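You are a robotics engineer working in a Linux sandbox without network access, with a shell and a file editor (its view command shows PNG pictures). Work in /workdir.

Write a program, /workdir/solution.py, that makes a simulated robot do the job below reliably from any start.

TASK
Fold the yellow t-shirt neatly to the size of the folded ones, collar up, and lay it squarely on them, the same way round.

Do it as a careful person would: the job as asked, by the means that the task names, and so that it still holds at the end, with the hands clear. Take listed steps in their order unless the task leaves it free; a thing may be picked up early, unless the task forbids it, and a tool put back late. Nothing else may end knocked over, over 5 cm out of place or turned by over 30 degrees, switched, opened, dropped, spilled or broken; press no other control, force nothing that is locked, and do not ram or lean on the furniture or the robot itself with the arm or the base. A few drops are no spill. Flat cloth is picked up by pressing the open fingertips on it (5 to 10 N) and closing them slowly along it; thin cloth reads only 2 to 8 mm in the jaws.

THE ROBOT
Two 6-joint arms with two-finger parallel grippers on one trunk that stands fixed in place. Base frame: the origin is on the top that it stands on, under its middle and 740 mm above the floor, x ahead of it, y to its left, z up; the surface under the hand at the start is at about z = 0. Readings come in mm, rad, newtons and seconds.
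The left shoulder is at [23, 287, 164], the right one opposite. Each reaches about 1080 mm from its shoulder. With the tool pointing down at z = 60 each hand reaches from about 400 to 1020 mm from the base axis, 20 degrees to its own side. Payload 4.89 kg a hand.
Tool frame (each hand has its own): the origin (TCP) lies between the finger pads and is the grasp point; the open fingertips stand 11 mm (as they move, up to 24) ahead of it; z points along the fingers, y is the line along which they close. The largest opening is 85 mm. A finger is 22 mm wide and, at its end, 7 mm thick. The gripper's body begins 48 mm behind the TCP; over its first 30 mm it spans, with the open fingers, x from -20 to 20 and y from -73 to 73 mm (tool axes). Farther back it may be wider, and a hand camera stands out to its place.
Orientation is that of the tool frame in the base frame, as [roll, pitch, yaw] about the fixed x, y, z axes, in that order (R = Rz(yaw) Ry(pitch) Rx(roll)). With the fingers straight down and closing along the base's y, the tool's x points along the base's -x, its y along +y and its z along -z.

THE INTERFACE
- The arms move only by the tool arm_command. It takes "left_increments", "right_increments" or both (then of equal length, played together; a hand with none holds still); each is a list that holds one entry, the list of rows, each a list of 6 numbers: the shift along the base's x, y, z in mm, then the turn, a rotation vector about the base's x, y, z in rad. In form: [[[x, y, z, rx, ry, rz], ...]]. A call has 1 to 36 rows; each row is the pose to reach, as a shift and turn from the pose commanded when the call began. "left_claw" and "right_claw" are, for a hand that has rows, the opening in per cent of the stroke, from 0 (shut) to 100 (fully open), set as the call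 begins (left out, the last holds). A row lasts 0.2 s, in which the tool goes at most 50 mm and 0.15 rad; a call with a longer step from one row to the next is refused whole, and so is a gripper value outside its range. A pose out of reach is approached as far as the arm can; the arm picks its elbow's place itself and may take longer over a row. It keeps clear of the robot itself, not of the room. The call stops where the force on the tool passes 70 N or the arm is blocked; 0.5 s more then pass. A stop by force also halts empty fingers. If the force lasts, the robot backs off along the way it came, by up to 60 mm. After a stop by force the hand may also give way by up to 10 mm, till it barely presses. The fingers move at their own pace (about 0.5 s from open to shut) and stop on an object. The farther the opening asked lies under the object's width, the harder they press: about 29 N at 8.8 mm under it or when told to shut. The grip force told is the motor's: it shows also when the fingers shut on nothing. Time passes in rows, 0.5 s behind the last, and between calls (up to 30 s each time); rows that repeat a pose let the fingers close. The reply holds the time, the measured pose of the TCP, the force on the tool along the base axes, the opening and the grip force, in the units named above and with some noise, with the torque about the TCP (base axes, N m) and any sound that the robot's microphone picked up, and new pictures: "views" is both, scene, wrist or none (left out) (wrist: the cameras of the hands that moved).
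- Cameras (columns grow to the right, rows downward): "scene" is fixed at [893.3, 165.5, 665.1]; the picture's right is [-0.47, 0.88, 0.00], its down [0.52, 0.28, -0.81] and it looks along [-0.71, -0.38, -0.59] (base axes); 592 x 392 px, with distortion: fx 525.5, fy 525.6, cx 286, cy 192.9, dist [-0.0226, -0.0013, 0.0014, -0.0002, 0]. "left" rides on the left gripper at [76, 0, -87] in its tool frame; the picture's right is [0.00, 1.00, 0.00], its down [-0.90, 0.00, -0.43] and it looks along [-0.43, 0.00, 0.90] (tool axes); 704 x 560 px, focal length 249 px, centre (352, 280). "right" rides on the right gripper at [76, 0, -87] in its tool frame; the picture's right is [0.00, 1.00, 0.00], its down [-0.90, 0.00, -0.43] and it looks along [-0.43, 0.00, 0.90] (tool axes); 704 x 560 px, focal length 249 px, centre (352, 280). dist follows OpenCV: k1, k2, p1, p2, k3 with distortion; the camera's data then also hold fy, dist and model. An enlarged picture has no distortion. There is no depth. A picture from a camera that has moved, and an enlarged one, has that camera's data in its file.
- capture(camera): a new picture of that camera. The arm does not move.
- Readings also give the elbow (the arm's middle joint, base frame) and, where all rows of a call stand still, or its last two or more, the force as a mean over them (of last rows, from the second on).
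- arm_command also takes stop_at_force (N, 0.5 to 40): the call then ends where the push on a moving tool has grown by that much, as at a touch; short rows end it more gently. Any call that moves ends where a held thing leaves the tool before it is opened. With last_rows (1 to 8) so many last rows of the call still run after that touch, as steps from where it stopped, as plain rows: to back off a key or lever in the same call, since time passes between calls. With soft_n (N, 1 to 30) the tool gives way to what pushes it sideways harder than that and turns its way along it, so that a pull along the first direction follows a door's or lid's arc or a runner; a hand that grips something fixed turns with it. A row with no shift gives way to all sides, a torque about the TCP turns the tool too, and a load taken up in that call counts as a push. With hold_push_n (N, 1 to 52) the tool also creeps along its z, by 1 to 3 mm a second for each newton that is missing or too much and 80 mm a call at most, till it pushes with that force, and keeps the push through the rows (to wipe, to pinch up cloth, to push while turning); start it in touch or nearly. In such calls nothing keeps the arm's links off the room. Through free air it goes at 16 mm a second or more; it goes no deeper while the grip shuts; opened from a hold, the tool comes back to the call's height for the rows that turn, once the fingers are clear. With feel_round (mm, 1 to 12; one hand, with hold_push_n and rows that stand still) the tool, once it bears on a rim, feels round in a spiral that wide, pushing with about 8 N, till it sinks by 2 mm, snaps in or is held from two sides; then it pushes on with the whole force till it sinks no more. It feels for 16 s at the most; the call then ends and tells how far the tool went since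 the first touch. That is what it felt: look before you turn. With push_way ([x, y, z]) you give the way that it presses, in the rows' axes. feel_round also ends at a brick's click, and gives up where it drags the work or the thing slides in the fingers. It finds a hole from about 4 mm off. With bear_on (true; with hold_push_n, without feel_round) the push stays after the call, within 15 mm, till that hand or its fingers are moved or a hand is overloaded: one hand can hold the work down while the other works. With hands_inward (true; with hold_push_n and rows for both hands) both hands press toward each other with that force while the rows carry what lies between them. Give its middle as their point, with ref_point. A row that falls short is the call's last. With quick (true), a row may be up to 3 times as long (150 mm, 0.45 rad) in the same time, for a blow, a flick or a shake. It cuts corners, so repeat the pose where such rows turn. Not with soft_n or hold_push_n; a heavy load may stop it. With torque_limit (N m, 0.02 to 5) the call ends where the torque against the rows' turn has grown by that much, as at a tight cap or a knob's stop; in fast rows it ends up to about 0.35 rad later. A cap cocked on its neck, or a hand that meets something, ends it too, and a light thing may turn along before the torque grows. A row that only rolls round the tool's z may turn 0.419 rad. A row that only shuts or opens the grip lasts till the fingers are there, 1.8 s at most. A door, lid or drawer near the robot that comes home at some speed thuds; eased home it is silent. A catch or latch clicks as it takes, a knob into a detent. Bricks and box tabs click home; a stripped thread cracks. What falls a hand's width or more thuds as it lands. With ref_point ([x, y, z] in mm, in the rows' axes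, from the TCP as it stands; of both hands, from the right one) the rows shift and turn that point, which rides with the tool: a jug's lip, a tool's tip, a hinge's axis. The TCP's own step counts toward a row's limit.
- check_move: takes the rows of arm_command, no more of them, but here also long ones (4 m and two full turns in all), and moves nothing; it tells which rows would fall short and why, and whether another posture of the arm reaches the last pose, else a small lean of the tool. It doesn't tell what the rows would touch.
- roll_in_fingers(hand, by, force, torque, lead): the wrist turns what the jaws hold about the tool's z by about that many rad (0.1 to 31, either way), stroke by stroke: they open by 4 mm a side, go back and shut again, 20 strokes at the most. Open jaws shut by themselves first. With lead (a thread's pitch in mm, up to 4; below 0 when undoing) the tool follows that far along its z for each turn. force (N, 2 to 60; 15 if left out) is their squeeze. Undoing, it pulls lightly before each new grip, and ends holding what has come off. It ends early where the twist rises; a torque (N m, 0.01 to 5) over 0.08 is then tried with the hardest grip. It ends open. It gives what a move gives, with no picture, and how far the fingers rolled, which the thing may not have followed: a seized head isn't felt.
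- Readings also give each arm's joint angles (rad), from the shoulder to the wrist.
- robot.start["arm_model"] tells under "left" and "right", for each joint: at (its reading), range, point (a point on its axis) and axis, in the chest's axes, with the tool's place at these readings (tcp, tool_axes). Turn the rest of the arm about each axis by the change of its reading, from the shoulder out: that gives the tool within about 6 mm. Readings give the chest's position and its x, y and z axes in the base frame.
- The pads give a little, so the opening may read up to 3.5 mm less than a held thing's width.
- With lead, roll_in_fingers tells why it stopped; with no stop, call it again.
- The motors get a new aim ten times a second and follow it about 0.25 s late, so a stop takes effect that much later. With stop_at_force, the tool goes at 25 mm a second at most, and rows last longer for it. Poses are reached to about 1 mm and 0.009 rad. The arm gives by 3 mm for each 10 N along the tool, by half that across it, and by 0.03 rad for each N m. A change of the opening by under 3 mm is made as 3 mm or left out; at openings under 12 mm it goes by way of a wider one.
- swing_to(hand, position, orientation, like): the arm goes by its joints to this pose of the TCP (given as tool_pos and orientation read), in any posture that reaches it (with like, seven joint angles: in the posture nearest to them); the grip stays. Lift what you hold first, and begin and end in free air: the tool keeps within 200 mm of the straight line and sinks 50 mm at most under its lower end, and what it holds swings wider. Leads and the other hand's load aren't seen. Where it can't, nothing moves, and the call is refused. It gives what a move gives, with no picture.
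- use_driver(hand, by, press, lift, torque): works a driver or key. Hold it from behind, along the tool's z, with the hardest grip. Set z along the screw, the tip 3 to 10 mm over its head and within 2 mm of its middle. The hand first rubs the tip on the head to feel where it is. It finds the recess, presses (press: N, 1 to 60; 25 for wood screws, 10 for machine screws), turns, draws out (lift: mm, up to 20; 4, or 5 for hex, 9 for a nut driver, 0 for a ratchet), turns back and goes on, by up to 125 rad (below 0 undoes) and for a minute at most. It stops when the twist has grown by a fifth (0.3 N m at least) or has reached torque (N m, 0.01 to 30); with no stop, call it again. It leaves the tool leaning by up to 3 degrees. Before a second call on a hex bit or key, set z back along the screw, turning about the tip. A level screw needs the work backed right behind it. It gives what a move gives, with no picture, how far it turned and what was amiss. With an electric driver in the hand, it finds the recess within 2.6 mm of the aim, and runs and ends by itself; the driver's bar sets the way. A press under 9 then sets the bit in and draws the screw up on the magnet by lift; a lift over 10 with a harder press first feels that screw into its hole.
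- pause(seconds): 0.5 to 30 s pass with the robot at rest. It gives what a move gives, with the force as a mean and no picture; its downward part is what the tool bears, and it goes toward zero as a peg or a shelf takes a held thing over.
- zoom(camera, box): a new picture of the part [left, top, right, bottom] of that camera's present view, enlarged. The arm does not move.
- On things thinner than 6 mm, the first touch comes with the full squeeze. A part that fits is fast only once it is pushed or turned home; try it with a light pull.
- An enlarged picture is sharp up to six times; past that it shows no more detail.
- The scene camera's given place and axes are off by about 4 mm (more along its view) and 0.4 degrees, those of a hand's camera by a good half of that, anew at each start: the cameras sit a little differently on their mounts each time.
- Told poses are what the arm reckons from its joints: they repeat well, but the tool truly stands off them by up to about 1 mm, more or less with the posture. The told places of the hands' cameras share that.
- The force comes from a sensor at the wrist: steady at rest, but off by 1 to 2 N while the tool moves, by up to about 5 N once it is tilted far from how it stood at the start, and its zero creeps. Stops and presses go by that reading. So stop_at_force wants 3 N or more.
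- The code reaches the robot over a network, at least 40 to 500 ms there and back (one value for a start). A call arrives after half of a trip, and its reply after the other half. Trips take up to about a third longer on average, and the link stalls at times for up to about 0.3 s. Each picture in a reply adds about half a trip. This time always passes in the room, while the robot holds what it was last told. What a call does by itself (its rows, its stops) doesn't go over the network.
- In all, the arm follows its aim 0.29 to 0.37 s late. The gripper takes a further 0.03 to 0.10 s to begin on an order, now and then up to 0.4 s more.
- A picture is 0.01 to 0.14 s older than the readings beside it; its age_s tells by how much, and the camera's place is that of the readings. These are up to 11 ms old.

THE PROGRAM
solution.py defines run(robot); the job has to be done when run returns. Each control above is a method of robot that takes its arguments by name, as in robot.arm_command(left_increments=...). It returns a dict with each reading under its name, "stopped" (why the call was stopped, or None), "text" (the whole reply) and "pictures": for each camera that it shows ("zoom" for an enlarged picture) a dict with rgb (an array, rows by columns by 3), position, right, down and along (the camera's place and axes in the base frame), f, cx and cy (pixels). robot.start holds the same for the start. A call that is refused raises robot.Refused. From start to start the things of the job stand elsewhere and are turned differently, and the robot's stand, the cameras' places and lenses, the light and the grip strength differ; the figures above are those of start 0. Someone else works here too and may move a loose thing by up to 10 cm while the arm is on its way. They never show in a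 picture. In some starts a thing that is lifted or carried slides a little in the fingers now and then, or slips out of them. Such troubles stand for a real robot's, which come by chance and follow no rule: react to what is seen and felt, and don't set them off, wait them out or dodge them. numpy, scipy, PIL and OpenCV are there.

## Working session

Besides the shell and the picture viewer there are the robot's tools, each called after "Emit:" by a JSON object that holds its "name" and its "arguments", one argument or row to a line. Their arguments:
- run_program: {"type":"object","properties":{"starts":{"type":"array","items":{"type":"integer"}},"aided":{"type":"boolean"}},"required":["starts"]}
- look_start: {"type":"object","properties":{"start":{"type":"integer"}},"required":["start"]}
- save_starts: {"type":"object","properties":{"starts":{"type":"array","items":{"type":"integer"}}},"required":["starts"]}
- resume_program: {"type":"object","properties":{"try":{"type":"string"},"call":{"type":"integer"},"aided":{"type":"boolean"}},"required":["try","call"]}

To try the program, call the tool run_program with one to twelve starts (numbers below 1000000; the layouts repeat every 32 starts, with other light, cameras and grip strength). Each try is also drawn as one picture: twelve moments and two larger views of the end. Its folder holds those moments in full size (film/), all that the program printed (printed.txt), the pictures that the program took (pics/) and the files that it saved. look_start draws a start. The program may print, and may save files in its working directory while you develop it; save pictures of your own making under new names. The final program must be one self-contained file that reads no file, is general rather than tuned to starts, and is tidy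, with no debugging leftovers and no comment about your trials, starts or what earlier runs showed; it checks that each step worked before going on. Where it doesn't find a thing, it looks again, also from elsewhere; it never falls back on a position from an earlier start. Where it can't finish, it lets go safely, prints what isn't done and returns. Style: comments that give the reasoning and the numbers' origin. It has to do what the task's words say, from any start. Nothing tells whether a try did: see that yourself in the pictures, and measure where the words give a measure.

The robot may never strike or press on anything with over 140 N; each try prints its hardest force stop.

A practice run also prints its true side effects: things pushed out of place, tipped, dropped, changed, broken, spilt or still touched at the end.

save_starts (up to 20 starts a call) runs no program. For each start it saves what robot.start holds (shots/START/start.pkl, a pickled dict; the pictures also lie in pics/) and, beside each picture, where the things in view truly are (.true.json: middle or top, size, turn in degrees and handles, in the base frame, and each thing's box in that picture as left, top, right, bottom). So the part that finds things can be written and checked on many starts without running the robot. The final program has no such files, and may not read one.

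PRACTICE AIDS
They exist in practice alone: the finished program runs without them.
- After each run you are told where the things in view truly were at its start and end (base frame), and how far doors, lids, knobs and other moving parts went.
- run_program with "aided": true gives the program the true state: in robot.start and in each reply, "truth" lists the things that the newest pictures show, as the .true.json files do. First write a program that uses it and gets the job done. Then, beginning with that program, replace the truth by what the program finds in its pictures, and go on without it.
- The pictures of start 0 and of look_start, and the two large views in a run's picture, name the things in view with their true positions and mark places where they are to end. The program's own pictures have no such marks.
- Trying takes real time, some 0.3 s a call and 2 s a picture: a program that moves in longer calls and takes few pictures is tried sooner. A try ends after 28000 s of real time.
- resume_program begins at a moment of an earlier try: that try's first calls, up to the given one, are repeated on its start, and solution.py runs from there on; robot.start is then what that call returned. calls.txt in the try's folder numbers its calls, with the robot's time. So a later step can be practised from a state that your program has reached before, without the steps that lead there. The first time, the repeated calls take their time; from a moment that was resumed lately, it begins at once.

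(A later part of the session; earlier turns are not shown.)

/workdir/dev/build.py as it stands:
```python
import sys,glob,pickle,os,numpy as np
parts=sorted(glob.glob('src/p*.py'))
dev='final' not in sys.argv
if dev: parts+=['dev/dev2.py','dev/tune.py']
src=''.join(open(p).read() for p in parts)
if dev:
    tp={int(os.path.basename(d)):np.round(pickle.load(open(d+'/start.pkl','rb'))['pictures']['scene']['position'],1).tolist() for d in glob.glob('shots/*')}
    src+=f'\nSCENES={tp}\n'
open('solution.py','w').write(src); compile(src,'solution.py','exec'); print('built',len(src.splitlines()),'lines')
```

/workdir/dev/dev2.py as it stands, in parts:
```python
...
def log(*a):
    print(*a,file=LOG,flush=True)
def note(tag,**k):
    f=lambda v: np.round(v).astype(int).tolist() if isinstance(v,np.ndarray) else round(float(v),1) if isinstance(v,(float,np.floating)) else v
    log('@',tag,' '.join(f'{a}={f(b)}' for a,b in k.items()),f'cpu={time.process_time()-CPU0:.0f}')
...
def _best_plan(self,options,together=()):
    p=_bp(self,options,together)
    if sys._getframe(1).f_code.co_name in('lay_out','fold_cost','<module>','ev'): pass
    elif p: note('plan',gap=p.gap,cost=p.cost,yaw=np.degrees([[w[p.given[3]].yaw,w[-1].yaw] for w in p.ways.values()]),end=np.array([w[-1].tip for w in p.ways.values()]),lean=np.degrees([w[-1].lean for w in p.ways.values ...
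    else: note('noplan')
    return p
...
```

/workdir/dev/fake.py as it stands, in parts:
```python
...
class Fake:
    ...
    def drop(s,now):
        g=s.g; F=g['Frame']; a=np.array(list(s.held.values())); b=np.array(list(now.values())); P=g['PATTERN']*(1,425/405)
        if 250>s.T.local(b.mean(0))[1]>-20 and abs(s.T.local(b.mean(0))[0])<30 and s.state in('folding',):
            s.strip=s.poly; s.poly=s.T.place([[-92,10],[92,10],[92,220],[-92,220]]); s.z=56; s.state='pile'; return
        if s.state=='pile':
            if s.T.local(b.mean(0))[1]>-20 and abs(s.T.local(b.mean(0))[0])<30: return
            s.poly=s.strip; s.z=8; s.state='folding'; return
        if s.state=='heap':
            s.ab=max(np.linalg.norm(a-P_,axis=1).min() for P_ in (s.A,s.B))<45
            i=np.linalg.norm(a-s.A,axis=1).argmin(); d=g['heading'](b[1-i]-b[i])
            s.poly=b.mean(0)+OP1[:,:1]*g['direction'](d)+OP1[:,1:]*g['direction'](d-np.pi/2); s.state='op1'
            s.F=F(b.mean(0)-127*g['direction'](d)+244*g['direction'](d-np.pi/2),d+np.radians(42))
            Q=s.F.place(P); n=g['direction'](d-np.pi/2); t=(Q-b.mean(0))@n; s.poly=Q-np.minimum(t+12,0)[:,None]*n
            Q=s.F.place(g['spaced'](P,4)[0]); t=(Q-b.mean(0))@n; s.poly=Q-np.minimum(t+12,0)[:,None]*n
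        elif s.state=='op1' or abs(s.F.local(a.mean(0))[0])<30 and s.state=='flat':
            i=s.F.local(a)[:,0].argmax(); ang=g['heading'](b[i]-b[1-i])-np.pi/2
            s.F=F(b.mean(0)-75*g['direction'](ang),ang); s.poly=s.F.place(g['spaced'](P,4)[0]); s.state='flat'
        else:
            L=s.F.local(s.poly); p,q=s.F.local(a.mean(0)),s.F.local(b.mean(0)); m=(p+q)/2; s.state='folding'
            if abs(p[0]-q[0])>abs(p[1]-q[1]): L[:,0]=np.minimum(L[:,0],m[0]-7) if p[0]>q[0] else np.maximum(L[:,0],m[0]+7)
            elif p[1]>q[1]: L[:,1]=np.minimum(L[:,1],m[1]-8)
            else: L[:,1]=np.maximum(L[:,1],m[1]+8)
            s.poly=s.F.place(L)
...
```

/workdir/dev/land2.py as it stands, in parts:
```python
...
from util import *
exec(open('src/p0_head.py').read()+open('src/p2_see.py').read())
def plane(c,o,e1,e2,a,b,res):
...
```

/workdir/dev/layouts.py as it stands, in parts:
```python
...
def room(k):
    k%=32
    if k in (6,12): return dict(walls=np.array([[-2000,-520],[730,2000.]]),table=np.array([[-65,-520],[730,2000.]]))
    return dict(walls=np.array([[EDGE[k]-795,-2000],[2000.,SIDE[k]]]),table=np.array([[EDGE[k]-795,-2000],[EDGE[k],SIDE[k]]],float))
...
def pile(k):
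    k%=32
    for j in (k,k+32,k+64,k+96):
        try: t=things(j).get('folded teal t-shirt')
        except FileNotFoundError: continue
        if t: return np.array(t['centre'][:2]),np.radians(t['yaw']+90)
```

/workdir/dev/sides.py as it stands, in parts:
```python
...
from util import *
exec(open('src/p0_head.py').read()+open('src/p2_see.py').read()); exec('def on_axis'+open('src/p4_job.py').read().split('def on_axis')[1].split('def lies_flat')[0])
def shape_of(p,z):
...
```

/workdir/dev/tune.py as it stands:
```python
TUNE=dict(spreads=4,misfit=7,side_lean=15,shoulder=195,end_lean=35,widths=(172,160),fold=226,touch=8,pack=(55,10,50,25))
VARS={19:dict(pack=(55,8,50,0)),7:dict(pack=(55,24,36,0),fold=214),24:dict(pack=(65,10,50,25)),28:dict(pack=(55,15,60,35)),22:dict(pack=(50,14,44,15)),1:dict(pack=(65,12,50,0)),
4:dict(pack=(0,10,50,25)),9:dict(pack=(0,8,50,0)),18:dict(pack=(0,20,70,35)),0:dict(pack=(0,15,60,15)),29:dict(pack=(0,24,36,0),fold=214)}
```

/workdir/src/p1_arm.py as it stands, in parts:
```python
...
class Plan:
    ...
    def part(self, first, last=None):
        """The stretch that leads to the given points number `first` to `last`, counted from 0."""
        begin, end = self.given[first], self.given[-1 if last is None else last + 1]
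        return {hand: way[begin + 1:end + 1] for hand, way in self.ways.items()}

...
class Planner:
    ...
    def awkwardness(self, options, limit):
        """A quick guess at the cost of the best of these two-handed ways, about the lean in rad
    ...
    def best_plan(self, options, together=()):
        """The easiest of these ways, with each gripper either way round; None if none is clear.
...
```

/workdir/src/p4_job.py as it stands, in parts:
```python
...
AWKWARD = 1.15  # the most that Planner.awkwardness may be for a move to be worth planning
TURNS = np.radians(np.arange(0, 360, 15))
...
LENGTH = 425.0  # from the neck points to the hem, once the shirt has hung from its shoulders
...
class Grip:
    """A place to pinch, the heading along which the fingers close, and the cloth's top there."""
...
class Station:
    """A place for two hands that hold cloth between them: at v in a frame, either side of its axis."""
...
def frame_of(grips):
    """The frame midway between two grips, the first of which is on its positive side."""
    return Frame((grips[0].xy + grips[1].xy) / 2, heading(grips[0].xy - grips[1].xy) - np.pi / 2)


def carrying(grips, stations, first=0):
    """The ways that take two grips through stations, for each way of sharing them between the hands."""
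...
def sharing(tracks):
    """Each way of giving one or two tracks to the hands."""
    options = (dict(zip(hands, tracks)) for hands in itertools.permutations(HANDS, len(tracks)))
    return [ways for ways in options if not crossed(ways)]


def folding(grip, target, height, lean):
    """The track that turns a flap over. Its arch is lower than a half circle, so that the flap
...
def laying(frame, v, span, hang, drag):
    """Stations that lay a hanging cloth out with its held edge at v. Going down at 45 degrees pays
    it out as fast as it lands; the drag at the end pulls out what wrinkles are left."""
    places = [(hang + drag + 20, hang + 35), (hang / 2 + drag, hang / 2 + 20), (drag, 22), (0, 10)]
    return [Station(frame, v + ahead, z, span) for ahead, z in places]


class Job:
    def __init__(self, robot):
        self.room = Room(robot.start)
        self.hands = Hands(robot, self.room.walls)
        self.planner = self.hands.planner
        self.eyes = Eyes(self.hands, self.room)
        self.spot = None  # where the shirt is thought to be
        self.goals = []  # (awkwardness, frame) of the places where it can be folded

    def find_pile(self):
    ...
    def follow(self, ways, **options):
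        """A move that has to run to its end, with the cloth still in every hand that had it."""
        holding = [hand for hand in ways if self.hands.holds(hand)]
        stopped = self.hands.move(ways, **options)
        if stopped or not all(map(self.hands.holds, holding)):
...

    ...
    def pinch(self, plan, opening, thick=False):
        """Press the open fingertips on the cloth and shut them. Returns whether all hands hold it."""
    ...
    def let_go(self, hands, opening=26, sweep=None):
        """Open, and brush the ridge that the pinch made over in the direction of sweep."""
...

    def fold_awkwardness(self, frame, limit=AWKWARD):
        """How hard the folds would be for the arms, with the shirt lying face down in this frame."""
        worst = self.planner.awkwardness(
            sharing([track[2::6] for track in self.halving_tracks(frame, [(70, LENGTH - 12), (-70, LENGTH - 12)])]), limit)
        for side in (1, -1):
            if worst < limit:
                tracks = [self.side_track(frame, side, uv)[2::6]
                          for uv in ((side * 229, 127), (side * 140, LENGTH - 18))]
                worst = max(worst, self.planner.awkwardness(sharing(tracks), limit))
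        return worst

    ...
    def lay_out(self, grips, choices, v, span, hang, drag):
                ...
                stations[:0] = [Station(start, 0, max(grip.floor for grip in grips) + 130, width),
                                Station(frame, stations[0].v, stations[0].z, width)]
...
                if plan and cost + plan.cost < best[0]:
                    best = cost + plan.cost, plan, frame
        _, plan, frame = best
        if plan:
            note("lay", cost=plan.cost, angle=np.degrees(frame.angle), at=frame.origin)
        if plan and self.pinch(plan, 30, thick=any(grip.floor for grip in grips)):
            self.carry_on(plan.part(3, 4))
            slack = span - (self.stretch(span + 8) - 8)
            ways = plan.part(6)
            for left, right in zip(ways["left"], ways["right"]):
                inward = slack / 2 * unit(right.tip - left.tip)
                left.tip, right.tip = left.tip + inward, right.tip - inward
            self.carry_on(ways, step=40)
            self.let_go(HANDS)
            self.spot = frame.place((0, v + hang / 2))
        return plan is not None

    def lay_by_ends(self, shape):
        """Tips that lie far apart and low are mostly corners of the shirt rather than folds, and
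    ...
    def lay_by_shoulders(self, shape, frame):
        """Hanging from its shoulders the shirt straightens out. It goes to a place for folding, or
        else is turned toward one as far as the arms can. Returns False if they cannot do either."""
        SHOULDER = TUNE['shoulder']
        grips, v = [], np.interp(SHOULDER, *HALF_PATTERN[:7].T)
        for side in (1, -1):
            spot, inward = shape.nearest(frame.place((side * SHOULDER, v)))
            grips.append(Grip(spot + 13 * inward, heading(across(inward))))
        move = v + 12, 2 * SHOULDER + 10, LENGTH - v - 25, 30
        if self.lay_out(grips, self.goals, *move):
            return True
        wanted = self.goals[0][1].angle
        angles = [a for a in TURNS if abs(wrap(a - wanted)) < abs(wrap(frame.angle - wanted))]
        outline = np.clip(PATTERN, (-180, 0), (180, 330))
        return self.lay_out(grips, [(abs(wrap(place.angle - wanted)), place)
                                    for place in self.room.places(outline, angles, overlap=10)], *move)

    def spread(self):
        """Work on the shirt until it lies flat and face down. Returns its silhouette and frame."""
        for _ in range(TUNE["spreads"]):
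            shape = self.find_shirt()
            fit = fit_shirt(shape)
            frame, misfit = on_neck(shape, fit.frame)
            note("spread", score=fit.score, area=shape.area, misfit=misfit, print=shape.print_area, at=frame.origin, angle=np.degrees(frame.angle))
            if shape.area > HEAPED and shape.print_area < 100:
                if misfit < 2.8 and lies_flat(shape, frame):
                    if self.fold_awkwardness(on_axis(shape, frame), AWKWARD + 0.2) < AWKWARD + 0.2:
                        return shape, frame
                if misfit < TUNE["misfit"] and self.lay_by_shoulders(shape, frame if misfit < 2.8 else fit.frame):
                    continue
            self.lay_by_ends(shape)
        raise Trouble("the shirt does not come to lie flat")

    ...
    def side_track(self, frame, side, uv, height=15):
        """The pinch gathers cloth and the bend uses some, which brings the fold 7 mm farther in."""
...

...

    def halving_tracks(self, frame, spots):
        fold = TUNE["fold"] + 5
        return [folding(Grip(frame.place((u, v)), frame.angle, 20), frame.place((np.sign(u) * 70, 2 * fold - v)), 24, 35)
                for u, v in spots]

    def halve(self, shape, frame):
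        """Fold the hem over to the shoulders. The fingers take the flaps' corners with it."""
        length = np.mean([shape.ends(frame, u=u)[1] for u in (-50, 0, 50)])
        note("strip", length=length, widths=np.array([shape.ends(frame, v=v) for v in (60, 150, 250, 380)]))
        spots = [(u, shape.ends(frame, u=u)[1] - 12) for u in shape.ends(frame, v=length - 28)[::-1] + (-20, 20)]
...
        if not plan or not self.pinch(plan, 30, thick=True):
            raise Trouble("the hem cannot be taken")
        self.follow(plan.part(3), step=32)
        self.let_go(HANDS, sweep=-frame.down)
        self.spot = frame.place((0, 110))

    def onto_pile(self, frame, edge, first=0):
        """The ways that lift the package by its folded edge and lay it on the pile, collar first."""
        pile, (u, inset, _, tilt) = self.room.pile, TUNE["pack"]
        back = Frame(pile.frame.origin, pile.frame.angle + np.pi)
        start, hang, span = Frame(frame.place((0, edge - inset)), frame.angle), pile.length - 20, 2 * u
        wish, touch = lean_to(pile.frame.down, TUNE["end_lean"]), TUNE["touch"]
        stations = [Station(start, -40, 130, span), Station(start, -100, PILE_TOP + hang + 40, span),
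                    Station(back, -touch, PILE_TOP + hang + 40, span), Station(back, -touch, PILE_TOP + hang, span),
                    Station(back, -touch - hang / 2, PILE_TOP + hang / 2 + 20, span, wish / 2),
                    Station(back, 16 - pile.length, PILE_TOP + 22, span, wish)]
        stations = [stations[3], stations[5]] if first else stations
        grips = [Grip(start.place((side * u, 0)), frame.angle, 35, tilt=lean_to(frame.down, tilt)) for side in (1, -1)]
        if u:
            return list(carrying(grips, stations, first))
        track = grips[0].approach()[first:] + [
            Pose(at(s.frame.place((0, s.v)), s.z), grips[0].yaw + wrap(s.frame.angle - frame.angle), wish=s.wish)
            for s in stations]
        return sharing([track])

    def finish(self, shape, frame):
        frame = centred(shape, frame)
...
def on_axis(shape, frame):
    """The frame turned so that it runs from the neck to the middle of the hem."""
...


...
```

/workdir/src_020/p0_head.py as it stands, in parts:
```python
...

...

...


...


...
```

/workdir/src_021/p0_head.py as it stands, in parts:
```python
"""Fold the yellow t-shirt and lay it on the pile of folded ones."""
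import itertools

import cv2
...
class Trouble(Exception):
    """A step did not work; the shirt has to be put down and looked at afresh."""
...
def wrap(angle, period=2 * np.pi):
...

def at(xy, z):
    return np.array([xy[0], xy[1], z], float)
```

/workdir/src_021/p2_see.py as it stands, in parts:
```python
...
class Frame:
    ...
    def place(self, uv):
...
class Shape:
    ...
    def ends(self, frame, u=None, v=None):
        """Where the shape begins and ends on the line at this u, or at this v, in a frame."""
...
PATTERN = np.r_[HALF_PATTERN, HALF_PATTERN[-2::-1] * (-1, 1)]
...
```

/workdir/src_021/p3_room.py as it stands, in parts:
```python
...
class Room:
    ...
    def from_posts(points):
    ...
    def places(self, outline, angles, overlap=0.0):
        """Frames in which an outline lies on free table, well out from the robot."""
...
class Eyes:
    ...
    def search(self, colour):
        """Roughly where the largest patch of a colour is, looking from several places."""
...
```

```bash
cd /workdir; cat tmp/o1.txt tmp/o2.txt | cut -c1-200
```

```text
layout 0
   0 -250:0.4/0.4/1.0/X/0.6  -200:0.3/0.4/1.0/X/0.6  -150:0.1/0.4/0.8/X/0.6  -100:0.3/0.3/1.0/X/0.6
   15 -273:0.4/0.4/X  -223:0.4/0.4/1.2/X/0.6  -173:0.5/0.3/1.1/X/0.6  -123:0.2/0.3/1.0/X/0.6  -73:0.0/0.2/1.1/X/0.6
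   30 -270:0.5/0.5/X  -220:1.7/0.4/1.4/X/0.6  -170:1.8/0.3/1.3/X/0.6  -120:0.9/0.2/1.3/X/0.6  -70:0.4/0.1/1.0/X/0.6  -20:0.5/0.1/0.9/X/0.6
   45 -244:0.5/0.4/X  -194:1.3/0.4/2.1/X/0.6
   60 -292:0.7/0.5/X  -242:0.6/0.4/1.9/X/0.6  -192:0.4/0.3/1.3/X/0.6  -142:0.2/0.1/1.4/X/0.6
   75 -291:1.6/0.4/1.7/1.6/0.6  -241:1.0/0.3/1.2/1.6/0.6  -191:0.5/0.2/1.2/1.3/0.6  -141:0.3/0.1/0.9/1.7/0.6
   90 -191:1.1/0.3/0.7/1.1/0.6  -141:0.6/0.2/1.2/1.2/0.6  -91:0.4/0.1/1.0/0.7/0.6
   135 -294:1.5/0.1/0.6/1.9/0.6  -244:0.9/0.1/0.5/1.9/0.6  -94:1.2/0.3/0.7/0.7/0.6
   150 -95:0.4/0.3/X
   165 -48:0.7/0.4/0.9/0.7/0.6
   180 -175:1.9/0.4/1.0/1.7/0.6  -125:1.5/0.1/X  -75:0.5/0.3/X  -25:0.4/0.1/X
   195 -152:1.1/0.6/X  -102:0.6/1.1/X  -52:0.4/0.7/X
   210 -205:1.5/0.7/X  -155:0.5/0.5/X  -105:0.4/1.5/X
   225 -206:0.5/1.0/X  -156:0.4/0.6/X  -106:0.3/0.4/X
   240 -158:0.5/0.7/X  -108:0.4/0.5/X  -58:0.3/0.4/X
   285 -309:0.5/1.4/X  -259:0.2/0.9/X  -209:0.0/1.4/0.5/X/0.6  -159:0.0/1.5/0.4/1.8/0.6
   300 -233:0.5/1.0/0.6/X/0.6  -183:0.2/1.4/0.5/X/0.7  -133:0.0/0.9/0.5/X/0.6  -83:0.0/1.0/0.5/X/0.6  242:0.6/0.9/1.8/X/0.6  292:0.9/0.9/X
   129 s
layout 7
   0 -250:0.4/0.4/1.0/X/0.5  -200:0.3/0.4/1.0/X/0.4  -150:0.1/0.4/0.8/X/0.4  -100:0.3/0.3/1.0/X/0.4
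   15 -273:0.4/0.4/X  -223:0.4/0.4/1.2/X/0.4  -173:0.5/0.3/1.1/X/0.4  -123:0.2/0.3/1.0/X/0.4  -73:0.0/0.2/1.1/X/0.4
   30 -270:0.5/0.5/X  -220:1.7/0.4/1.4/X/0.5  -170:1.8/0.3/1.3/X/0.4  -120:0.9/0.2/1.3/X/0.4
   45 -244:0.5/0.4/X  -194:1.3/0.4/2.1/X/0.5
   60 -292:0.7/0.5/X  -242:0.6/0.4/1.9/X/0.5  -192:0.4/0.3/1.3/X/0.5  -142:0.2/0.1/1.4/X/0.4
   75 -291:1.5/0.4/1.7/0.9/0.5  -241:1.0/0.3/1.2/0.9/1.3  -191:0.5/0.2/1.2/1.3/0.4  -141:0.3/0.1/0.9/0.7/0.4
   90 -191:1.1/0.3/0.7/1.1/0.5  -141:0.6/0.2/1.2/1.2/0.5
   135 -294:1.5/0.5/0.6/0.6/1.5  -244:0.9/0.1/0.5/0.9/1.0
   150 -95:0.4/0.3/X
   180 -175:1.8/0.4/1.0/0.3/0.5  -125:1.5/0.1/X
   195 -152:1.0/0.6/X
   210 -205:1.5/0.7/X  -155:0.5/0.5/X
   225 -206:0.5/1.0/X  -156:0.4/0.6/X  -106:0.3/0.4/X
   240 -158:0.5/0.7/X  -108:0.4/0.5/X
   285 -309:0.5/1.4/X  -259:0.2/0.9/X  -209:0.0/1.4/0.5/X/0.5  -159:0.0/1.5/0.4/1.6/0.4
   300 -233:0.5/1.0/0.6/X/0.5  -183:0.2/1.4/0.5/X/0.5  -133:0.0/0.9/0.5/X/0.4
   102 s
layout 3
   0 -250:0.5/0.6/1.8/X/1.2  -200:0.4/0.7/0.9/X/1.4  -150:0.2/0.7/0.6/X/1.4  -100:0.0/0.6/1.1/X/0.9  -50:0.1/0.6/1.1/X/0.7  0:0.3/0.3/0.5/X/0.7  50:0.6/0.0/1.2/X/1.4  100:0.6/0.1/1.1/X/1.3  150:0.7/0.
   15 -223:0.7/0.5/X  -173:0.6/0.5/1.8/X/1.4  -123:0.4/0.4/1.2/X/1.4  -73:0.1/0.4/1.7/X/1.4
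   45 -219:0.7/0.6/X  106:1.4/0.2/1.8/X/1.1  156:1.4/0.3/1.0/X/1.4
   60 -217:0.9/0.5/X  -167:0.5/0.4/2.4/X/1.0  83:1.9/0.1/0.9/X/0.8
   75 -241:0.9/0.5/1.7/1.5/0.7  -191:0.5/0.4/1.1/1.7/0.8  -141:0.4/0.2/1.4/X/0.7  -91:0.2/0.0/0.9/X/0.7
   90 -116:0.4/0.3/0.9/X/0.7  -66:0.2/0.0/0.8/1.5/0.7  -16:0.4/0.0/0.7/X/0.7
   105 -66:0.4/0.1/0.8/X/0.7  -16:0.2/0.1/0.6/1.5/0.7  34:0.4/0.2/X
   120 -17:1.0/0.1/0.4/X/0.7  33:0.3/0.3/X  83:0.5/0.5/X  133:0.7/0.6/X
   135 -294:1.1/0.6/0.7/X/0.7  81:0.4/0.4/X  131:0.7/0.5/X  181:1.0/0.9/X
   150 -245:2.3/0.5/0.8/X/0.7  -145:2.2/0.1/0.3/X/1.2  -95:0.8/0.4/X  -45:1.4/0.3/X  130:0.8/0.7/X  180:0.7/0.7/X
   165 2:1.7/0.5/X
   180 -75:0.9/1.0/X  -25:0.6/0.7/1.7/1.9/0.6  25:0.7/0.6/1.7/1.9/0.6  75:1.0/0.9/X
   195 -2:0.5/1.7/X
   210 -205:1.4/0.9/X  -155:1.0/0.6/X  70:0.4/1.0/X  120:0.3/1.5/1.0/1.7/0.4  170:0.1/2.1/0.4/X/0.4
   225 -156:0.6/0.8/X  -106:0.5/0.5/X  -56:0.4/0.8/X
   240 -133:0.6/0.7/X  -83:0.5/0.5/X  -33:0.3/0.3/X  17:0.1/1.0/0.4/X/0.9
   255 -59:0.3/0.7/X  -9:0.2/0.3/1.0/X/0.7  41:0.0/0.3/0.7/X/0.7  91:0.2/1.6/0.7/X/1.0
   270 41:0.0/0.3/0.7/X/0.7  91:0.2/0.4/0.8/X/0.7  141:0.4/0.6/1.0/X/0.6
   285 -309:0.8/0.9/X  66:0.0/0.4/0.7/X/0.7  116:0.1/0.3/1.2/X/0.6  166:0.3/0.8/1.1/X/0.6  216:0.4/0.7/1.3/X/0.6
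   300 -258:0.7/1.6/0.9/X/1.1  -208:0.5/1.0/1.1/X/0.8  -108:0.1/2.0/0.9/X/0.7  142:0.5/0.5/2.2/X/0.7  192:0.5/0.6/X
   315 -156:0.3/1.0/1.0/X/X  -106:0.2/1.4/1.8/X/X  219:0.6/0.7/X
   345 73:0.4/0.1/1.7/X/0.9  123:0.4/0.3/1.2/X/1.0  173:0.5/0.6/1.8/X/0.9
   210 s
layout 14
   60 -192:0.6/0.6/X  -142:0.5/0.4/X
   75 -191:0.8/0.5/X  -141:0.4/0.4/1.4/1.6/X  -91:0.3/0.2/1.0/1.6/1.7
   90 -116:0.5/0.4/1.1/1.6/X  -66:0.2/0.2/0.9/X/X
   135 81:0.5/0.7/X
   150 -270:1.8/0.8/X  -220:1.7/0.2/X
   225 -106:0.8/0.7/X
   270 66:0.2/0.3/0.8/X/X  116:0.4/0.5/1.1/1.3/0.7
   285 91:0.2/0.3/1.0/1.3/0.7  141:0.4/0.4/1.1/X/X
   300 142:0.4/0.6/X
   315 -206:0.7/0.9/1.1/X/0.8
   40 s
layout 6
   0 75:0.0/0.0/0.2/1.3/0.5  125:0.0/0.0/0.3/1.3/0.5  175:0.1/0.0/0.5/1.3/0.5  225:0.4/0.0/0.7/1.3/0.5
   15 52:0.0/0.0/0.0/1.3/0.5  102:0.1/0.0/0.0/1.3/0.5  152:0.7/0.0/0.2/1.3/0.5
   30 30:0.0/0.0/0.4/1.3/0.5  80:0.4/0.0/0.3/1.3/0.5
   45 31:0.0/0.0/0.4/1.3/0.5  81:0.6/0.0/0.4/1.3/0.5
   60 33:0.1/0.0/0.3/1.3/0.5  83:0.1/0.0/0.3/1.3/0.5  133:0.9/0.0/0.3/1.3/0.5
   75 34:0.4/0.0/0.4/1.3/0.5  84:0.0/0.0/0.4/1.3/0.5  134:0.1/0.0/0.4/1.3/0.5  184:0.4/0.0/0.2/1.5/0.5  234:0.9/0.0/X  284:1.4/0.0/X
   90 34:0.1/0.0/0.4/1.3/0.5  84:0.5/0.0/0.4/1.3/0.5  134:0.6/0.0/0.4/1.3/0.5  184:0.7/0.0/0.4/1.3/0.5  234:1.1/0.0/X  284:0.4/0.0/X
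   105 59:0.3/0.0/0.4/1.3/0.5  109:0.4/0.1/0.5/1.3/0.5  159:0.6/0.1/X  209:0.6/0.1/X
   120 83:0.3/0.1/0.8/X/0.5  133:0.4/0.2/X  183:0.6/0.2/X  233:0.7/0.3/X
   135 106:0.3/0.1/X  156:0.4/0.2/X  206:0.6/1.2/X
   150 80:0.2/0.1/0.3/X/0.9  130:0.2/0.2/1.5/X/0.9
   165 52:0.3/0.3/0.2/X/0.9  102:0.3/0.3/0.4/X/0.9  152:0.2/0.6/0.6/X/0.9
   180 50:0.3/0.3/0.2/X/0.9  100:0.1/0.4/0.3/X/0.9  150:0.2/0.9/0.4/X/0.9  200:0.2/1.7/0.6/X/0.9  250:0.4/1.9/1.1/X/0.9
   195 98:0.1/1.6/0.2/X/0.9
   210 95:0.1/0.2/0.4/X/0.9
   225 94:0.0/0.3/0.2/X/0.9  144:0.0/0.3/0.3/X/0.9  194:0.0/0.7/0.5/X/0.9  244:0.0/1.3/0.7/X/0.9
   240 42:0.0/0.3/0.3/X/0.7  92:0.0/0.7/0.3/X/0.9  142:0.0/1.8/0.4/X/0.9  292:0.1/0.6/0.9/X/0.9
   255 91:0.0/0.4/0.4/1.3/0.5  141:0.0/0.6/0.3/1.3/0.6  191:0.1/1.2/0.5/1.3/0.7
   270 91:0.0/0.3/0.4/1.3/0.5  141:0.0/0.4/0.3/1.3/0.5  191:0.1/0.6/0.9/1.3/0.5  241:0.1/0.9/0.6/1.3/0.6
   285 91:0.0/0.1/0.6/1.3/0.5  141:0.0/0.3/0.7/1.3/0.5  191:0.1/0.4/0.6/1.3/0.5  241:0.1/0.6/0.7/1.3/0.5  291:0.2/0.7/1.0/1.3/0.5
   300 67:0.0/0.3/0.5/1.3/0.5  117:0.0/0.0/0.6/1.4/0.5  167:0.0/0.1/0.9/1.3/0.5  217:0.1/0.3/1.2/1.3/0.5  267:0.1/0.4/1.3/1.4/0.5
   315 19:0.0/0.0/0.4/1.3/0.5  69:0.0/0.1/0.4/1.3/0.5  119:0.0/0.0/0.5/1.3/0.5  169:0.0/0.0/1.0/1.3/0.5  219:0.0/0.1/1.1/1.4/0.5  269:0.1/0.2/1.3/1.3/0.5
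   330 70:0.0/0.0/0.5/1.4/0.5  120:0.0/0.0/0.6/1.3/0.5  170:0.0/0.0/0.7/1.3/0.5  220:0.0/0.0/1.2/1.3/0.5  270:1.1/0.1/1.4/1.3/0.5
   345 98:0.0/0.0/0.4/1.4/0.5  148:0.0/0.0/0.6/1.3/0.5  198:0.1/0.0/0.7/1.4/0.5  248:0.6/0.0/0.9/1.4/0.5
   217 s
layout 23
   0 -250:0.5/0.6/1.8/X/X  -200:0.4/0.7/0.9/X/0.9  -150:0.2/0.7/0.6/X/X  -100:0.0/0.6/1.1/X/0.9  -50:0.1/0.6/1.1/X/X  0:0.3/0.3/0.5/X/0.9  50:0.6/0.0/1.2/X/1.3  100:0.6/0.1/1.4/X/X  150:0.7/0.3/0.6/X/
   15 -223:0.7/0.5/X  -173:0.6/0.5/1.8/X/1.1  -123:0.4/0.4/1.2/X/0.9  -73:0.1/0.4/1.7/X/0.9
   45 -219:0.7/0.6/X  106:1.4/0.2/1.8/X/0.9  156:1.0/0.3/1.0/X/0.9
   60 -217:0.5/0.5/X  -167:1.1/0.4/2.4/X/1.0  83:1.9/0.1/0.9/X/X  233:0.7/0.7/0.6/X/X
   75 -241:0.9/0.5/1.7/X/0.7  -191:0.5/0.4/1.1/X/1.1  -141:0.4/0.2/1.4/X/1.1  -91:0.2/0.0/0.9/X/1.0
   90 -116:1.0/0.3/0.9/X/0.7  -66:0.2/0.0/0.8/X/1.1  -16:0.4/0.0/0.7/X/0.7
   105 -66:0.4/0.1/0.8/X/1.1  -16:0.2/0.1/0.6/X/0.7  34:0.4/0.2/X
   120 -17:1.0/0.1/0.4/X/0.9  33:0.3/0.3/X  83:0.5/0.5/X  133:0.7/0.6/X
   135 -294:1.1/0.6/0.7/X/1.1  81:0.4/0.4/X  131:0.7/0.5/X  181:1.0/0.9/X
   150 -245:2.4/0.5/0.8/X/0.6  -145:2.1/0.1/0.3/X/0.6  -95:0.8/0.4/X  -45:1.4/0.3/X  130:0.8/0.7/X  180:0.7/0.7/X
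   165 2:1.7/0.5/X
   180 -75:0.9/1.0/X  -25:0.6/0.7/1.7/X/1.1  25:0.7/0.6/1.7/X/0.4  75:1.0/0.6/X
   195 -2:0.5/1.7/X
   210 -205:1.4/0.9/X  -155:1.0/0.6/X  70:0.4/1.0/X  120:0.3/1.5/1.0/X/0.4  170:0.1/1.7/0.4/X/0.7  220:0.3/1.9/0.6/X/0.4  270:0.5/2.4/0.6/X/0.6
   225 -156:0.6/0.8/X  -106:0.5/0.5/X  -56:0.4/0.8/X
   240 -133:0.6/0.7/X  -83:0.5/0.5/X  -33:0.3/0.3/X  17:0.1/1.0/0.4/X/1.1
   255 -59:0.3/0.6/X  -9:0.2/0.3/1.0/X/1.2  41:0.0/0.3/0.7/X/1.1  91:0.2/1.6/0.7/X/1.1
   270 41:0.0/0.3/0.7/X/1.1  91:0.2/0.4/0.8/X/1.1  141:0.4/0.6/0.9/X/1.1
   285 -309:0.8/0.9/X  66:0.0/0.4/0.7/X/1.1  116:0.1/0.3/1.2/X/1.1  166:0.3/0.8/1.1/X/1.1  216:0.4/0.7/1.3/X/1.1
   300 -258:0.7/1.6/0.9/X/1.2  -208:0.5/1.0/1.1/X/1.1  -108:0.1/2.0/0.9/X/1.1  142:0.5/0.5/2.2/X/1.1  192:0.5/0.6/X
   315 -156:0.3/1.0/1.0/X/1.4  -106:0.2/1.4/1.8/X/1.1  219:0.6/0.7/X
   345 73:0.4/0.1/1.7/X/X  123:0.4/0.3/1.2/X/0.9  173:0.5/0.6/1.8/X/0.9  223:0.5/0.7/X
   175 s
```

```bash
cd /workdir; kill -- -$(cat /tmp/bash_jobs.1000/3dfa066d9d91/pid) 2>/dev/null; python3 - <<'EOF'
p='src/p0_head.py'; s=open(p).read()
s=s.replace("import itertools\n","import heapq\nimport itertools\n")
s=s.replace('''def at(xy, z):''','''def cheapest(trials):
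    """Each trial yields ever more exact costs, the last with a result, or gives up. Only the one
    that looks cheapest so far is worked on, since exact costs take long to find."""
    queue = [(-np.inf, number, None) for number in range(len(trials))]
    while queue:
        _, number, result = heapq.heappop(queue)
        if result is not None:
            return result
        cost, result = next(trials[number], (np.inf, None))
        if cost < np.inf:
            heapq.heappush(queue, (cost, number, result))
    return None


def at(xy, z):''')
open(p,'w').write(s)
p='src/p4_job.py'; s=open(p).read()
a=s.index("    def fold_awkwardness"); b=s.index("        if plan and self.pinch(plan, 30")
s=s[:a]+'''    def folds_in(self, frame):
        """The options for each of the three folds, with the shirt lying face down in this frame."""
        sides = [[self.side_track(frame, side, uv) for uv in ((side * 229, 127), (side * 140, LENGTH - 18))]
                 for side in (1, -1)]
        return [self.halving_tracks(frame, [(60, LENGTH - 12), (-60, LENGTH - 12)])] + sides

    def fold_cost(self, frame):
        """How hard it is for the arms to finish the job from there; infinite if they cannot."""
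        if frame not in self.fold_costs:
            costs = []
            for options in [*map(sharing, self.folds_in(frame)), self.onto_pile(frame, self.room.pile.length)]:
                plan = self.planner.best_plan(options, together=[5] * (len(costs) == 3))
                costs.append(plan.cost if plan else np.inf)
                if not plan:
                    break
            self.fold_costs[frame] = (max(costs) + np.mean(costs)) / 2
        return self.fold_costs[frame]

    def choose_goals(self):
        """Places for the folds, each with a guess at its cost."""
        facing = self.room.pile.frame.angle + np.pi
        angles = [angle for angle in TURNS if abs(wrap(angle - facing)) < np.radians(110) or not TUNE["pack"][0]]
        self.goals = []
        for frame in self.room.places(PATTERN * (1, LENGTH / 405), angles, overlap=15):
            guess = 0
            for tracks in self.folds_in(frame):
                if guess < AWKWARD:
                    guess = max(guess, self.planner.awkwardness(sharing([t[2::6] for t in tracks]), AWKWARD))
            if guess < AWKWARD:
                self.goals.append((guess, frame))
        if not self.goals:
            raise Trouble("there is no room to fold the shirt")
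        self.goals.sort(key=lambda goal: goal[0])

    def lay_out(self, grips, choices, v, span, hang, drag, for_folding=False):
        """Lift the shirt by two grips, stretch it and lay it out in the cheapest frame within reach.
        choices: (cost, frame) pairs. Returns False if none is within reach."""
        start, width = frame_of(grips), np.linalg.norm(grips[0].xy - grips[1].xy)

        def trial(cost, frame):
            stations = laying(frame, v, span, hang, drag)
            sheet = frame.place([(u, stations[0].v) for u in range(-150, 151, 30)])
            near_post = 0.01 * max(30 - self.room.from_posts(sheet).min(), 0)
            yield cost + near_post, None
            guess = self.planner.awkwardness(carrying(grips, [stations[0], stations[-1]], first=2), AWKWARD)
            yield cost + near_post + guess if guess < AWKWARD else np.inf, None
            # Full plans come out dearer than guesses, by some 0.3 each.
            if for_folding:
                cost = self.fold_cost(frame) - 0.3
                yield cost + near_post + guess, None
            stations[:0] = [Station(start, 0, max(grip.floor for grip in grips) + 130, width),
                            Station(frame, stations[0].v, stations[0].z, width)]
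            plan = self.planner.best_plan(carrying(grips, stations), together=[4])
            if plan:
                yield cost + near_post + plan.cost - 0.3, (plan, frame)

        plan, frame = cheapest([trial(*choice) for choice in choices]) or (None, None)
        if plan:
            note("lay", cost=plan.cost, fold=self.fold_costs.get(frame), angle=np.degrees(frame.angle), at=frame.origin)
'''+s[b:]
s=s.replace("if self.lay_out(grips, self.goals, *move):","if self.lay_out(grips, self.goals, *move, for_folding=True):")
s=s.replace("if self.fold_awkwardness(on_axis(shape, frame), AWKWARD + 0.2) < AWKWARD + 0.2:","if self.fold_cost(on_axis(shape, frame)) < np.inf:")
s=s.replace("        self.goals = []  # (awkwardness, frame) of the places where it can be folded\n","        self.goals = []  # (guessed cost, frame) of the places where it may be folded\n        self.fold_costs = {}\n")
open(p,'w').write(s)
EOF
sed -i "s/'lay_out','fold_cost'/'trial','fold_cost'/" dev/dev2.py
python3 dev/build.py; export OMP_NUM_THREADS=1; (timeout 500 python3 dev/fake.py 13 19 7 24 28 22 > tmp/o1.txt 2>&1 & timeout 500 python3 dev/fake.py 1 4 9 18 0 29 > tmp/o2.txt 2>&1; wait); cat tmp/o1.txt tmp/o2.txt | cut -c1-220
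```

```text
built 1387 lines
13 AB 39s sim 162 ['222', '104'] cost 0.4 0.9 0.4 0.2 0.5 0.5 ['@ result off=[-1, 11, 1, 2] fill=99.7 print=0.0 cpu=38']
19 AB 49s sim 178 ['222', '240', '254'] cost 0.4 0.4 0.7 0.1 0.4 0.9 0.9 ['@ result off=[0, 11, 0, 1] fill=99.8 print=0.0 cpu=48']
7 AB 31s sim 168 ['222', '89'] cost 0.4 0.9 0.4 0.2 1.0 1.1 ['@ result off=[-1, 11, 1, 2] fill=99.7 print=0.0 cpu=31']
24 AB 52s sim 173 ['222', '89'] cost 1.1 1.1 0.5 0.1 0.9 1.5 ['@ result off=[-1, 11, 0, 1] fill=99.8 print=0.0 cpu=52']
28 AB 56s sim 115 ['222', '89', '89'] cost 1.4 1.1 0.6 0.6 ['@ trouble why=the shirt does not come to lie flat cpu=55']
22 AB 27s sim 109 ['222', '240', '240'] cost 0.4 0.1 0.3 0.3 ['@ trouble why=the shirt does not come to lie flat cpu=27']
1 AB 43s sim 173 ['222', '89'] cost 0.5 0.9 0.3 0.0 0.9 0.9 ['@ result off=[0, 11, 0, 3] fill=99.9 print=0.0 cpu=43']
4 AB 38s sim 167 ['222', '89'] cost 0.4 0.9 0.3 0.0 0.9 0.4 ['@ result off=[-1, 13, 1, 3] fill=102.0 print=0.0 cpu=38']
9 AB 39s sim 153 ['222', '104'] cost 0.4 0.9 0.4 0.2 0.5 0.5 ['']
18 AB 31s sim 113 ['222', '119', '119'] cost 0.4 0.4 0.3 0.3 ['@ trouble why=the shirt does not come to lie flat cpu=30']
0 AB 43s sim 162 ['222', '104'] cost 0.4 0.9 0.4 0.2 0.5 0.6 ['@ result off=[-1, 11, 1, 2] fill=99.4 print=0.0 cpu=43']
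29 AB 48s sim 155 ['222', '89'] cost 0.6 1.1 0.4 0.0 0.9 0.3 ['@ result off=[-1, 11, 1, 2] fill=99.6 print=0.0 cpu=47']
```

```bash
cd /workdir; for k in 28 22 18; do grep "^@ \(lay\|spread\)" tmp/f$k/log.txt | cut -c1-150; done; tail -8 tmp/f9/log.txt | cut -c1-200
```

```text
@ spread score=221.5 area=34396.0 misfit=237.4 print=0.0 at=[593, 228] angle=49.0 cpu=6
@ lay cost=1.4 fold=None angle=90.0 at=[299, -288] cpu=17
@ spread score=689.1 area=118120.0 misfit=0.6 print=0.0 at=[426, -44] angle=222.7 cpu=18
@ lay cost=1.1 fold=1.4 angle=90.0 at=[258, -323] cpu=40
@ spread score=792.6 area=140572.0 misfit=0.7 print=0.0 at=[258, -299] angle=89.3 cpu=41
@ lay cost=0.6 fold=1.4 angle=90.0 at=[258, -323] cpu=47
@ spread score=792.6 area=140572.0 misfit=0.7 print=0.0 at=[258, -299] angle=89.3 cpu=48
@ lay cost=0.6 fold=1.4 angle=90.0 at=[258, -323] cpu=54
@ spread score=225.1 area=34404.0 misfit=237.1 print=0.0 at=[634, 332] angle=53.1 cpu=11
@ lay cost=0.4 fold=None angle=90.0 at=[347, -213] cpu=13
@ spread score=689.7 area=117744.0 misfit=0.6 print=0.0 at=[474, 31] angle=222.8 cpu=13
@ lay cost=0.1 fold=0.6 angle=240.0 at=[404, 171] cpu=21
@ spread score=783.3 area=140548.0 misfit=0.7 print=0.0 at=[392, 151] angle=240.7 cpu=22
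@ lay cost=0.3 fold=0.6 angle=240.0 at=[404, 171] cpu=24
@ spread score=783.3 area=140548.0 misfit=0.7 print=0.0 at=[392, 151] angle=240.7 cpu=25
@ lay cost=0.3 fold=0.6 angle=240.0 at=[404, 171] cpu=26
@ spread score=215.3 area=34412.0 misfit=237.5 print=0.0 at=[533, 364] angle=71.8 cpu=18
@ lay cost=0.4 fold=None angle=90.0 at=[347, -213] cpu=21
@ spread score=689.7 area=117744.0 misfit=0.6 print=0.0 at=[474, 31] angle=222.8 cpu=21
@ lay cost=0.4 fold=0.4 angle=120.0 at=[404, -171] cpu=25
@ spread score=781.3 area=140448.0 misfit=0.7 print=0.0 at=[392, -151] angle=119.3 cpu=26
@ lay cost=0.3 fold=0.4 angle=120.0 at=[404, -171] cpu=28
@ spread score=781.3 area=140448.0 misfit=0.7 print=0.0 at=[392, -151] angle=119.3 cpu=29
@ lay cost=0.3 fold=0.4 angle=120.0 at=[404, -171] cpu=30
    stopped = self.move(best.part(0), opening=40)
  File "solution.py", line 1366, in _move
    try: return _mv(self,ways,*a,**k)
                ~~~^^^^^^^^^^^^^^^^^^
  File "solution.py", line 439, in move
    raise Trouble("the arms have no room for a move")
Trouble: the arms have no room for a move
```

```bash
cd /workdir; python3 - <<'EOF'
import glob,re,numpy as np
for d in sorted(glob.glob('runs/02[01]_start*')):
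    L=[l for l in open(d+'/log.txt') if l.startswith(('@ lay','@ spread'))]
    out=[]
    for a,b in zip(L,L[1:]):
        if a.startswith('@ lay') and b.startswith('@ spread'):
            g=lambda l,k: eval(re.search(k+r'=(\[.*?\]|\S+)',l).group(1))
            if g(b,'area')>120000 and g(b,'misfit')<2.8:
                an=np.radians(g(a,'angle')); dd=np.subtract(g(b,'at'),g(a,'at'))
                out.append(f"u{-dd[0]*np.sin(an)+dd[1]*np.cos(an):.0f} v{dd[0]*np.cos(an)+dd[1]*np.sin(an):.0f} da{(g(b,'angle')-g(a,'angle')+180)%360-180:.0f} (goal {g(a,'angle'):.0f})")
    print(d[5:],out)
EOF
grep -B12 -m1 Traceback tmp/f9/log.txt | cut -c1-260
```

```text
020_start0 ['u1 v18 da-2 (goal 225)']
020_start1 ['u-9 v26 da5 (goal 240)']
020_start12 ['u0 v15 da-0 (goal 0)']
020_start13 ['u1 v15 da-1 (goal 225)']
020_start19 ['u-9 v16 da0 (goal 240)']
020_start21 ['u-1 v22 da-0 (goal 240)']
020_start24 []
020_start26 ['u-4 v8 da3 (goal 90)']
020_start29 ['u-3 v21 da-6 (goal 210)']
020_start31 ['u2 v17 da-2 (goal 150)']
020_start6 []
020_start9 ['u-14 v21 da2 (goal 285)']
021_start0 ['u-12 v18 da2 (goal 225)']
021_start1 ['u12 v14 da-2 (goal 150)']
021_start13 ['u-1 v18 da-2 (goal 225)']
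021_start18 ['u5 v17 da-1 (goal 240)']
021_start19 ['u1 v16 da0 (goal 240)']
021_start22 ['u-6 v18 da2 (goal 240)']
021_start24 []
021_start29 ['u-8 v17 da1 (goal 210)']
021_start31 ['u-8 v16 da2 (goal 225)']
021_start6 ['u-5 v18 da0 (goal 0)']
021_start7 []
021_start9 ['u-11 v20 da3 (goal 210)', 'u10 v9 da-3 (goal 180)']
  #67 arm_ 7r {'stop_at_force': 5} real 0/34 t 136.8 | r [287, -39, 27] F[0, 0, 0] o50.0 
  #68 arm_ 3r {'hold_push_n': 8} real 0/34 t 138.2 | r [287, -39, 27] F[0, 0, 0] o50.0 
  #69 arm_ 1r {'hold_push_n': 7} real 0/34 t 139.2 | r [287, -39, 27] F[0, 0, 0] o2.3 
  #70 arm_ 25r {'views': 'both'} real 0/34 t 145.0 | r [183, 234, 306] F[0, 0, 0] o2.3 
  #71 arm_ 8r {'views': 'both'} real 0/34 t 147.4 | r [282, 272, 184] F[0, 0, 0] o2.3 
  #72 arm_ 6r {'views': 'both'} real 0/34 t 149.4 | r [372, 310, 84] F[0, 0, 0] o2.3 
  #73 arm_ 1r {} real 0/34 t 150.4 | r [372, 310, 84] F[0, 0, 0] o26.0 
  #74 arm_ 5r {} real 0/34 t 152.2 | r [415, 328, 152] F[0, 0, 0] o26.0 
@ noroom -24 {'left': ([450, 340, 330], 0, [8, 0]), 'right': ([402, 336, 134], 115, [20, 35])} -> {'left': [([354, 285, 479], 0, [0, 5]), ([340, 277, 500], 0, [0, 6])], 'right': [([444, -256, 312], 14, [0, 0]), ([450, -340, 330], 0, [0, 0])]}
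@ trouble why=the arms have no room for a move cpu=36
  #75 arm_ 1r {'claw': 47} real 0/36 t 153.2 | l [450, 337, 354] F[0, 0, 0] o40.0 | r [415, 328, 152] F[0, 0, 0] o40.0 
@ noroom -24 {'left': ([450, 340, 330], 0, [8, 0]), 'right': ([402, 336, 134], 115, [20, 35])} -> {'left': [([354, 285, 479], 0, [0, 5]), ([340, 277, 500], 0, [0, 6])], 'right': [([444, -256, 312], 14, [0, 0]), ([450, -340, 330], 0, [0, 0])]}
Traceback (most recent call last):
```

```bash
cd /workdir; python3 - <<'EOF'
p='src/p4_job.py'; s=open(p).read()
s=s.replace("move = v + 12, 2 * SHOULDER","move = v - 5, 2 * SHOULDER")
s=s.replace('''            self.spot = frame.place((0, v + hang / 2))
''','''            self.spot = frame.place((0, v + hang / 2))
            if for_folding:
                self.fold_costs[frame] += 0.5
''')
s=s.replace('''        return sharing([track])

    def finish''','''        return [{"left" if pile.centre[1] > 0 else "right": track}]

    def finish''')
a=s.index("    def halving_tracks"); b=s.index("    def onto_pile")
s=s[:a]+'''    def halving_tracks(self, frame, spots):
        fold = TUNE["fold"] + 5
        if TUNE["halve"]:
            v = np.mean(spots, 0)[1] - 3
            return [folding(Grip(frame.place((0, v)), frame.angle + np.pi / 2, 20), frame.place((0, 2 * fold - v)), 24, 35)]
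        return [folding(Grip(frame.place((u, v)), frame.angle, 20), frame.place((u, 2 * fold - v)), 24, 35)
                for u, v in spots]

    def halve(self, shape, frame):
        """Fold the hem over to the shoulders. The fingers take the flaps' corners with it."""
        length = np.mean([shape.ends(frame, u=u)[1] for u in (-50, 0, 50)])
        note("strip", length=length, widths=np.array([shape.ends(frame, v=v) for v in (60, 150, 250, 380)]))
        spots = [(u, shape.ends(frame, u=u)[1] - 12) for u in shape.ends(frame, v=length - 28)[::-1] + (-20, 20)]
        plan = self.planner.best_plan(sharing(self.halving_tracks(frame, spots)))
        if not plan or not self.pinch(plan, TUNE["halve"] or 30, thick=True):
            raise Trouble("the hem cannot be taken")
        self.follow(plan.part(3), step=32)
        self.let_go(list(plan.ways), sweep=-frame.down)
        self.spot = frame.place((0, 110))

'''+s[b:]
open(p,'w').write(s)
f=open('dev/fake.py').read().replace("b.mean(0)-75*","b.mean(0)-81*"); open('dev/fake.py','w').write(f)
open('dev/tune.py','w').write('''TUNE=dict(spreads=4,misfit=7,side_lean=15,shoulder=195,end_lean=35,widths=(172,160),fold=226,touch=8,pack=(55,10,50,25),halve=0)
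VARS={19:dict(pack=(55,8,50,0)),7:dict(pack=(55,24,36,0),fold=214),24:dict(pack=(0,12,56,25),halve=60,widths=(172,150)),28:dict(pack=(0,15,60,0),halve=44,widths=(168,140)),22:dict(pack=(55,15,60,35),halve=60,widths=(172,150)),1:dict(pack=(65,12,50,12)),
4:dict(pack=(0,10,50,25)),9:dict(pack=(0,8,50,0)),18:dict(pack=(0,20,70,35),halve=70),0:dict(pack=(0,15,60,15)),29:dict(pack=(0,24,36,0),fold=214)}
''')
EOF
python3 dev/build.py; export OMP_NUM_THREADS=1; (timeout 550 python3 dev/fake.py 13 19 7 24 28 22 > tmp/o1.txt 2>&1 & timeout 550 python3 dev/fake.py 1 4 9 18 0 29 > tmp/o2.txt 2>&1; wait); cat tmp/o1.txt tmp/o2.txt | cut -c1-220
```

```text
built 1392 lines
13 AB 37s sim 165 ['222', '104'] cost 0.4 0.7 1.1 0.0 0.8 0.9 ['@ result off=[-1, 11, 1, 2] fill=99.7 print=0.0 cpu=35']
19 AB 51s sim 162 ['222', '104'] cost 0.4 0.9 0.6 0.2 0.3 0.6 ['@ result off=[0, 11, 0, 1] fill=99.8 print=0.0 cpu=50']
7 AB 46s sim 165 ['222', '89'] cost 0.4 0.9 0.6 0.2 0.7 0.6 ['@ result off=[-1, 11, 1, 2] fill=99.7 print=0.0 cpu=45']
24 -- 2s sim 5 [] cost  ['']
28 -- 2s sim 5 [] cost  ['']
22 -- 2s sim 4 [] cost  ['']
1 AB 63s sim 171 ['222', '89'] cost 0.5 0.9 0.3 0.0 1.1 0.9 ['@ result off=[0, 11, 0, 3] fill=99.9 print=0.0 cpu=61']
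4 AB 59s sim 168 ['222', '89'] cost 0.4 0.9 0.3 0.0 1.1 0.7 ['@ result off=[-1, 13, 1, 3] fill=102.0 print=0.0 cpu=58']
9 AB 43s sim 162 ['222', '104'] cost 0.4 0.7 1.1 0.0 0.8 1.1 ['@ result off=[-1, 11, 1, 2] fill=99.6 print=0.0 cpu=42']
18 -- 2s sim 5 [] cost  ['']
0 AB 41s sim 161 ['222', '104'] cost 0.4 0.7 1.1 0.0 0.8 0.9 ['@ result off=[-1, 11, 1, 2] fill=99.4 print=0.0 cpu=40']
29 AB 43s sim 166 ['222', '89'] cost 0.6 0.9 0.4 0.2 1.0 0.7 ['@ result off=[-1, 11, 1, 2] fill=99.6 print=0.0 cpu=43']
```

```bash
cd /workdir; sed -i 's/                if guess < AWKWARD:\n                    guess = max/XX/' src/p4_job.py; python3 - <<'EOF'
p='/workdir/src/p4_job.py'; s=open(p).read()
s=s.replace("                if guess < AWKWARD:\n                    guess = max","                if guess < AWKWARD and len(tracks) == 2:\n                    guess = max")
open(p,'w').write(s)
EOF
python3 dev/build.py; export OMP_NUM_THREADS=1; (timeout 550 python3 dev/fake.py 24 28 > tmp/o1.txt 2>&1 & timeout 550 python3 dev/fake.py 22 18 > tmp/o2.txt 2>&1; wait); cat tmp/o1.txt tmp/o2.txt | cut -c1-220
```

```text
built 1392 lines
24 AB 35s sim 159 ['222', '89'] cost 1.1 1.1 0.4 0.1 0.3 0.6 ['@ result off=[-1, 11, 0, 1] fill=99.8 print=0.0 cpu=35']
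28 AB 38s sim 151 ['222', '225'] cost 1.4 0.7 0.4 0.4 0.6 0.6 ['@ result off=[-1, 11, 1, 1] fill=99.7 print=0.0 cpu=38']
22 AB 25s sim 150 ['222', '240'] cost 0.4 0.1 0.1 0.3 0.3 0.7 ['@ result off=[-1, 11, 1, 1] fill=99.8 print=0.0 cpu=25']
18 AB 19s sim 155 ['222', '285'] cost 0.4 0.3 0.0 0.1 0.4 0.6 ['@ result off=[-1, 11, 1, 2] fill=99.5 print=0.0 cpu=19']
```

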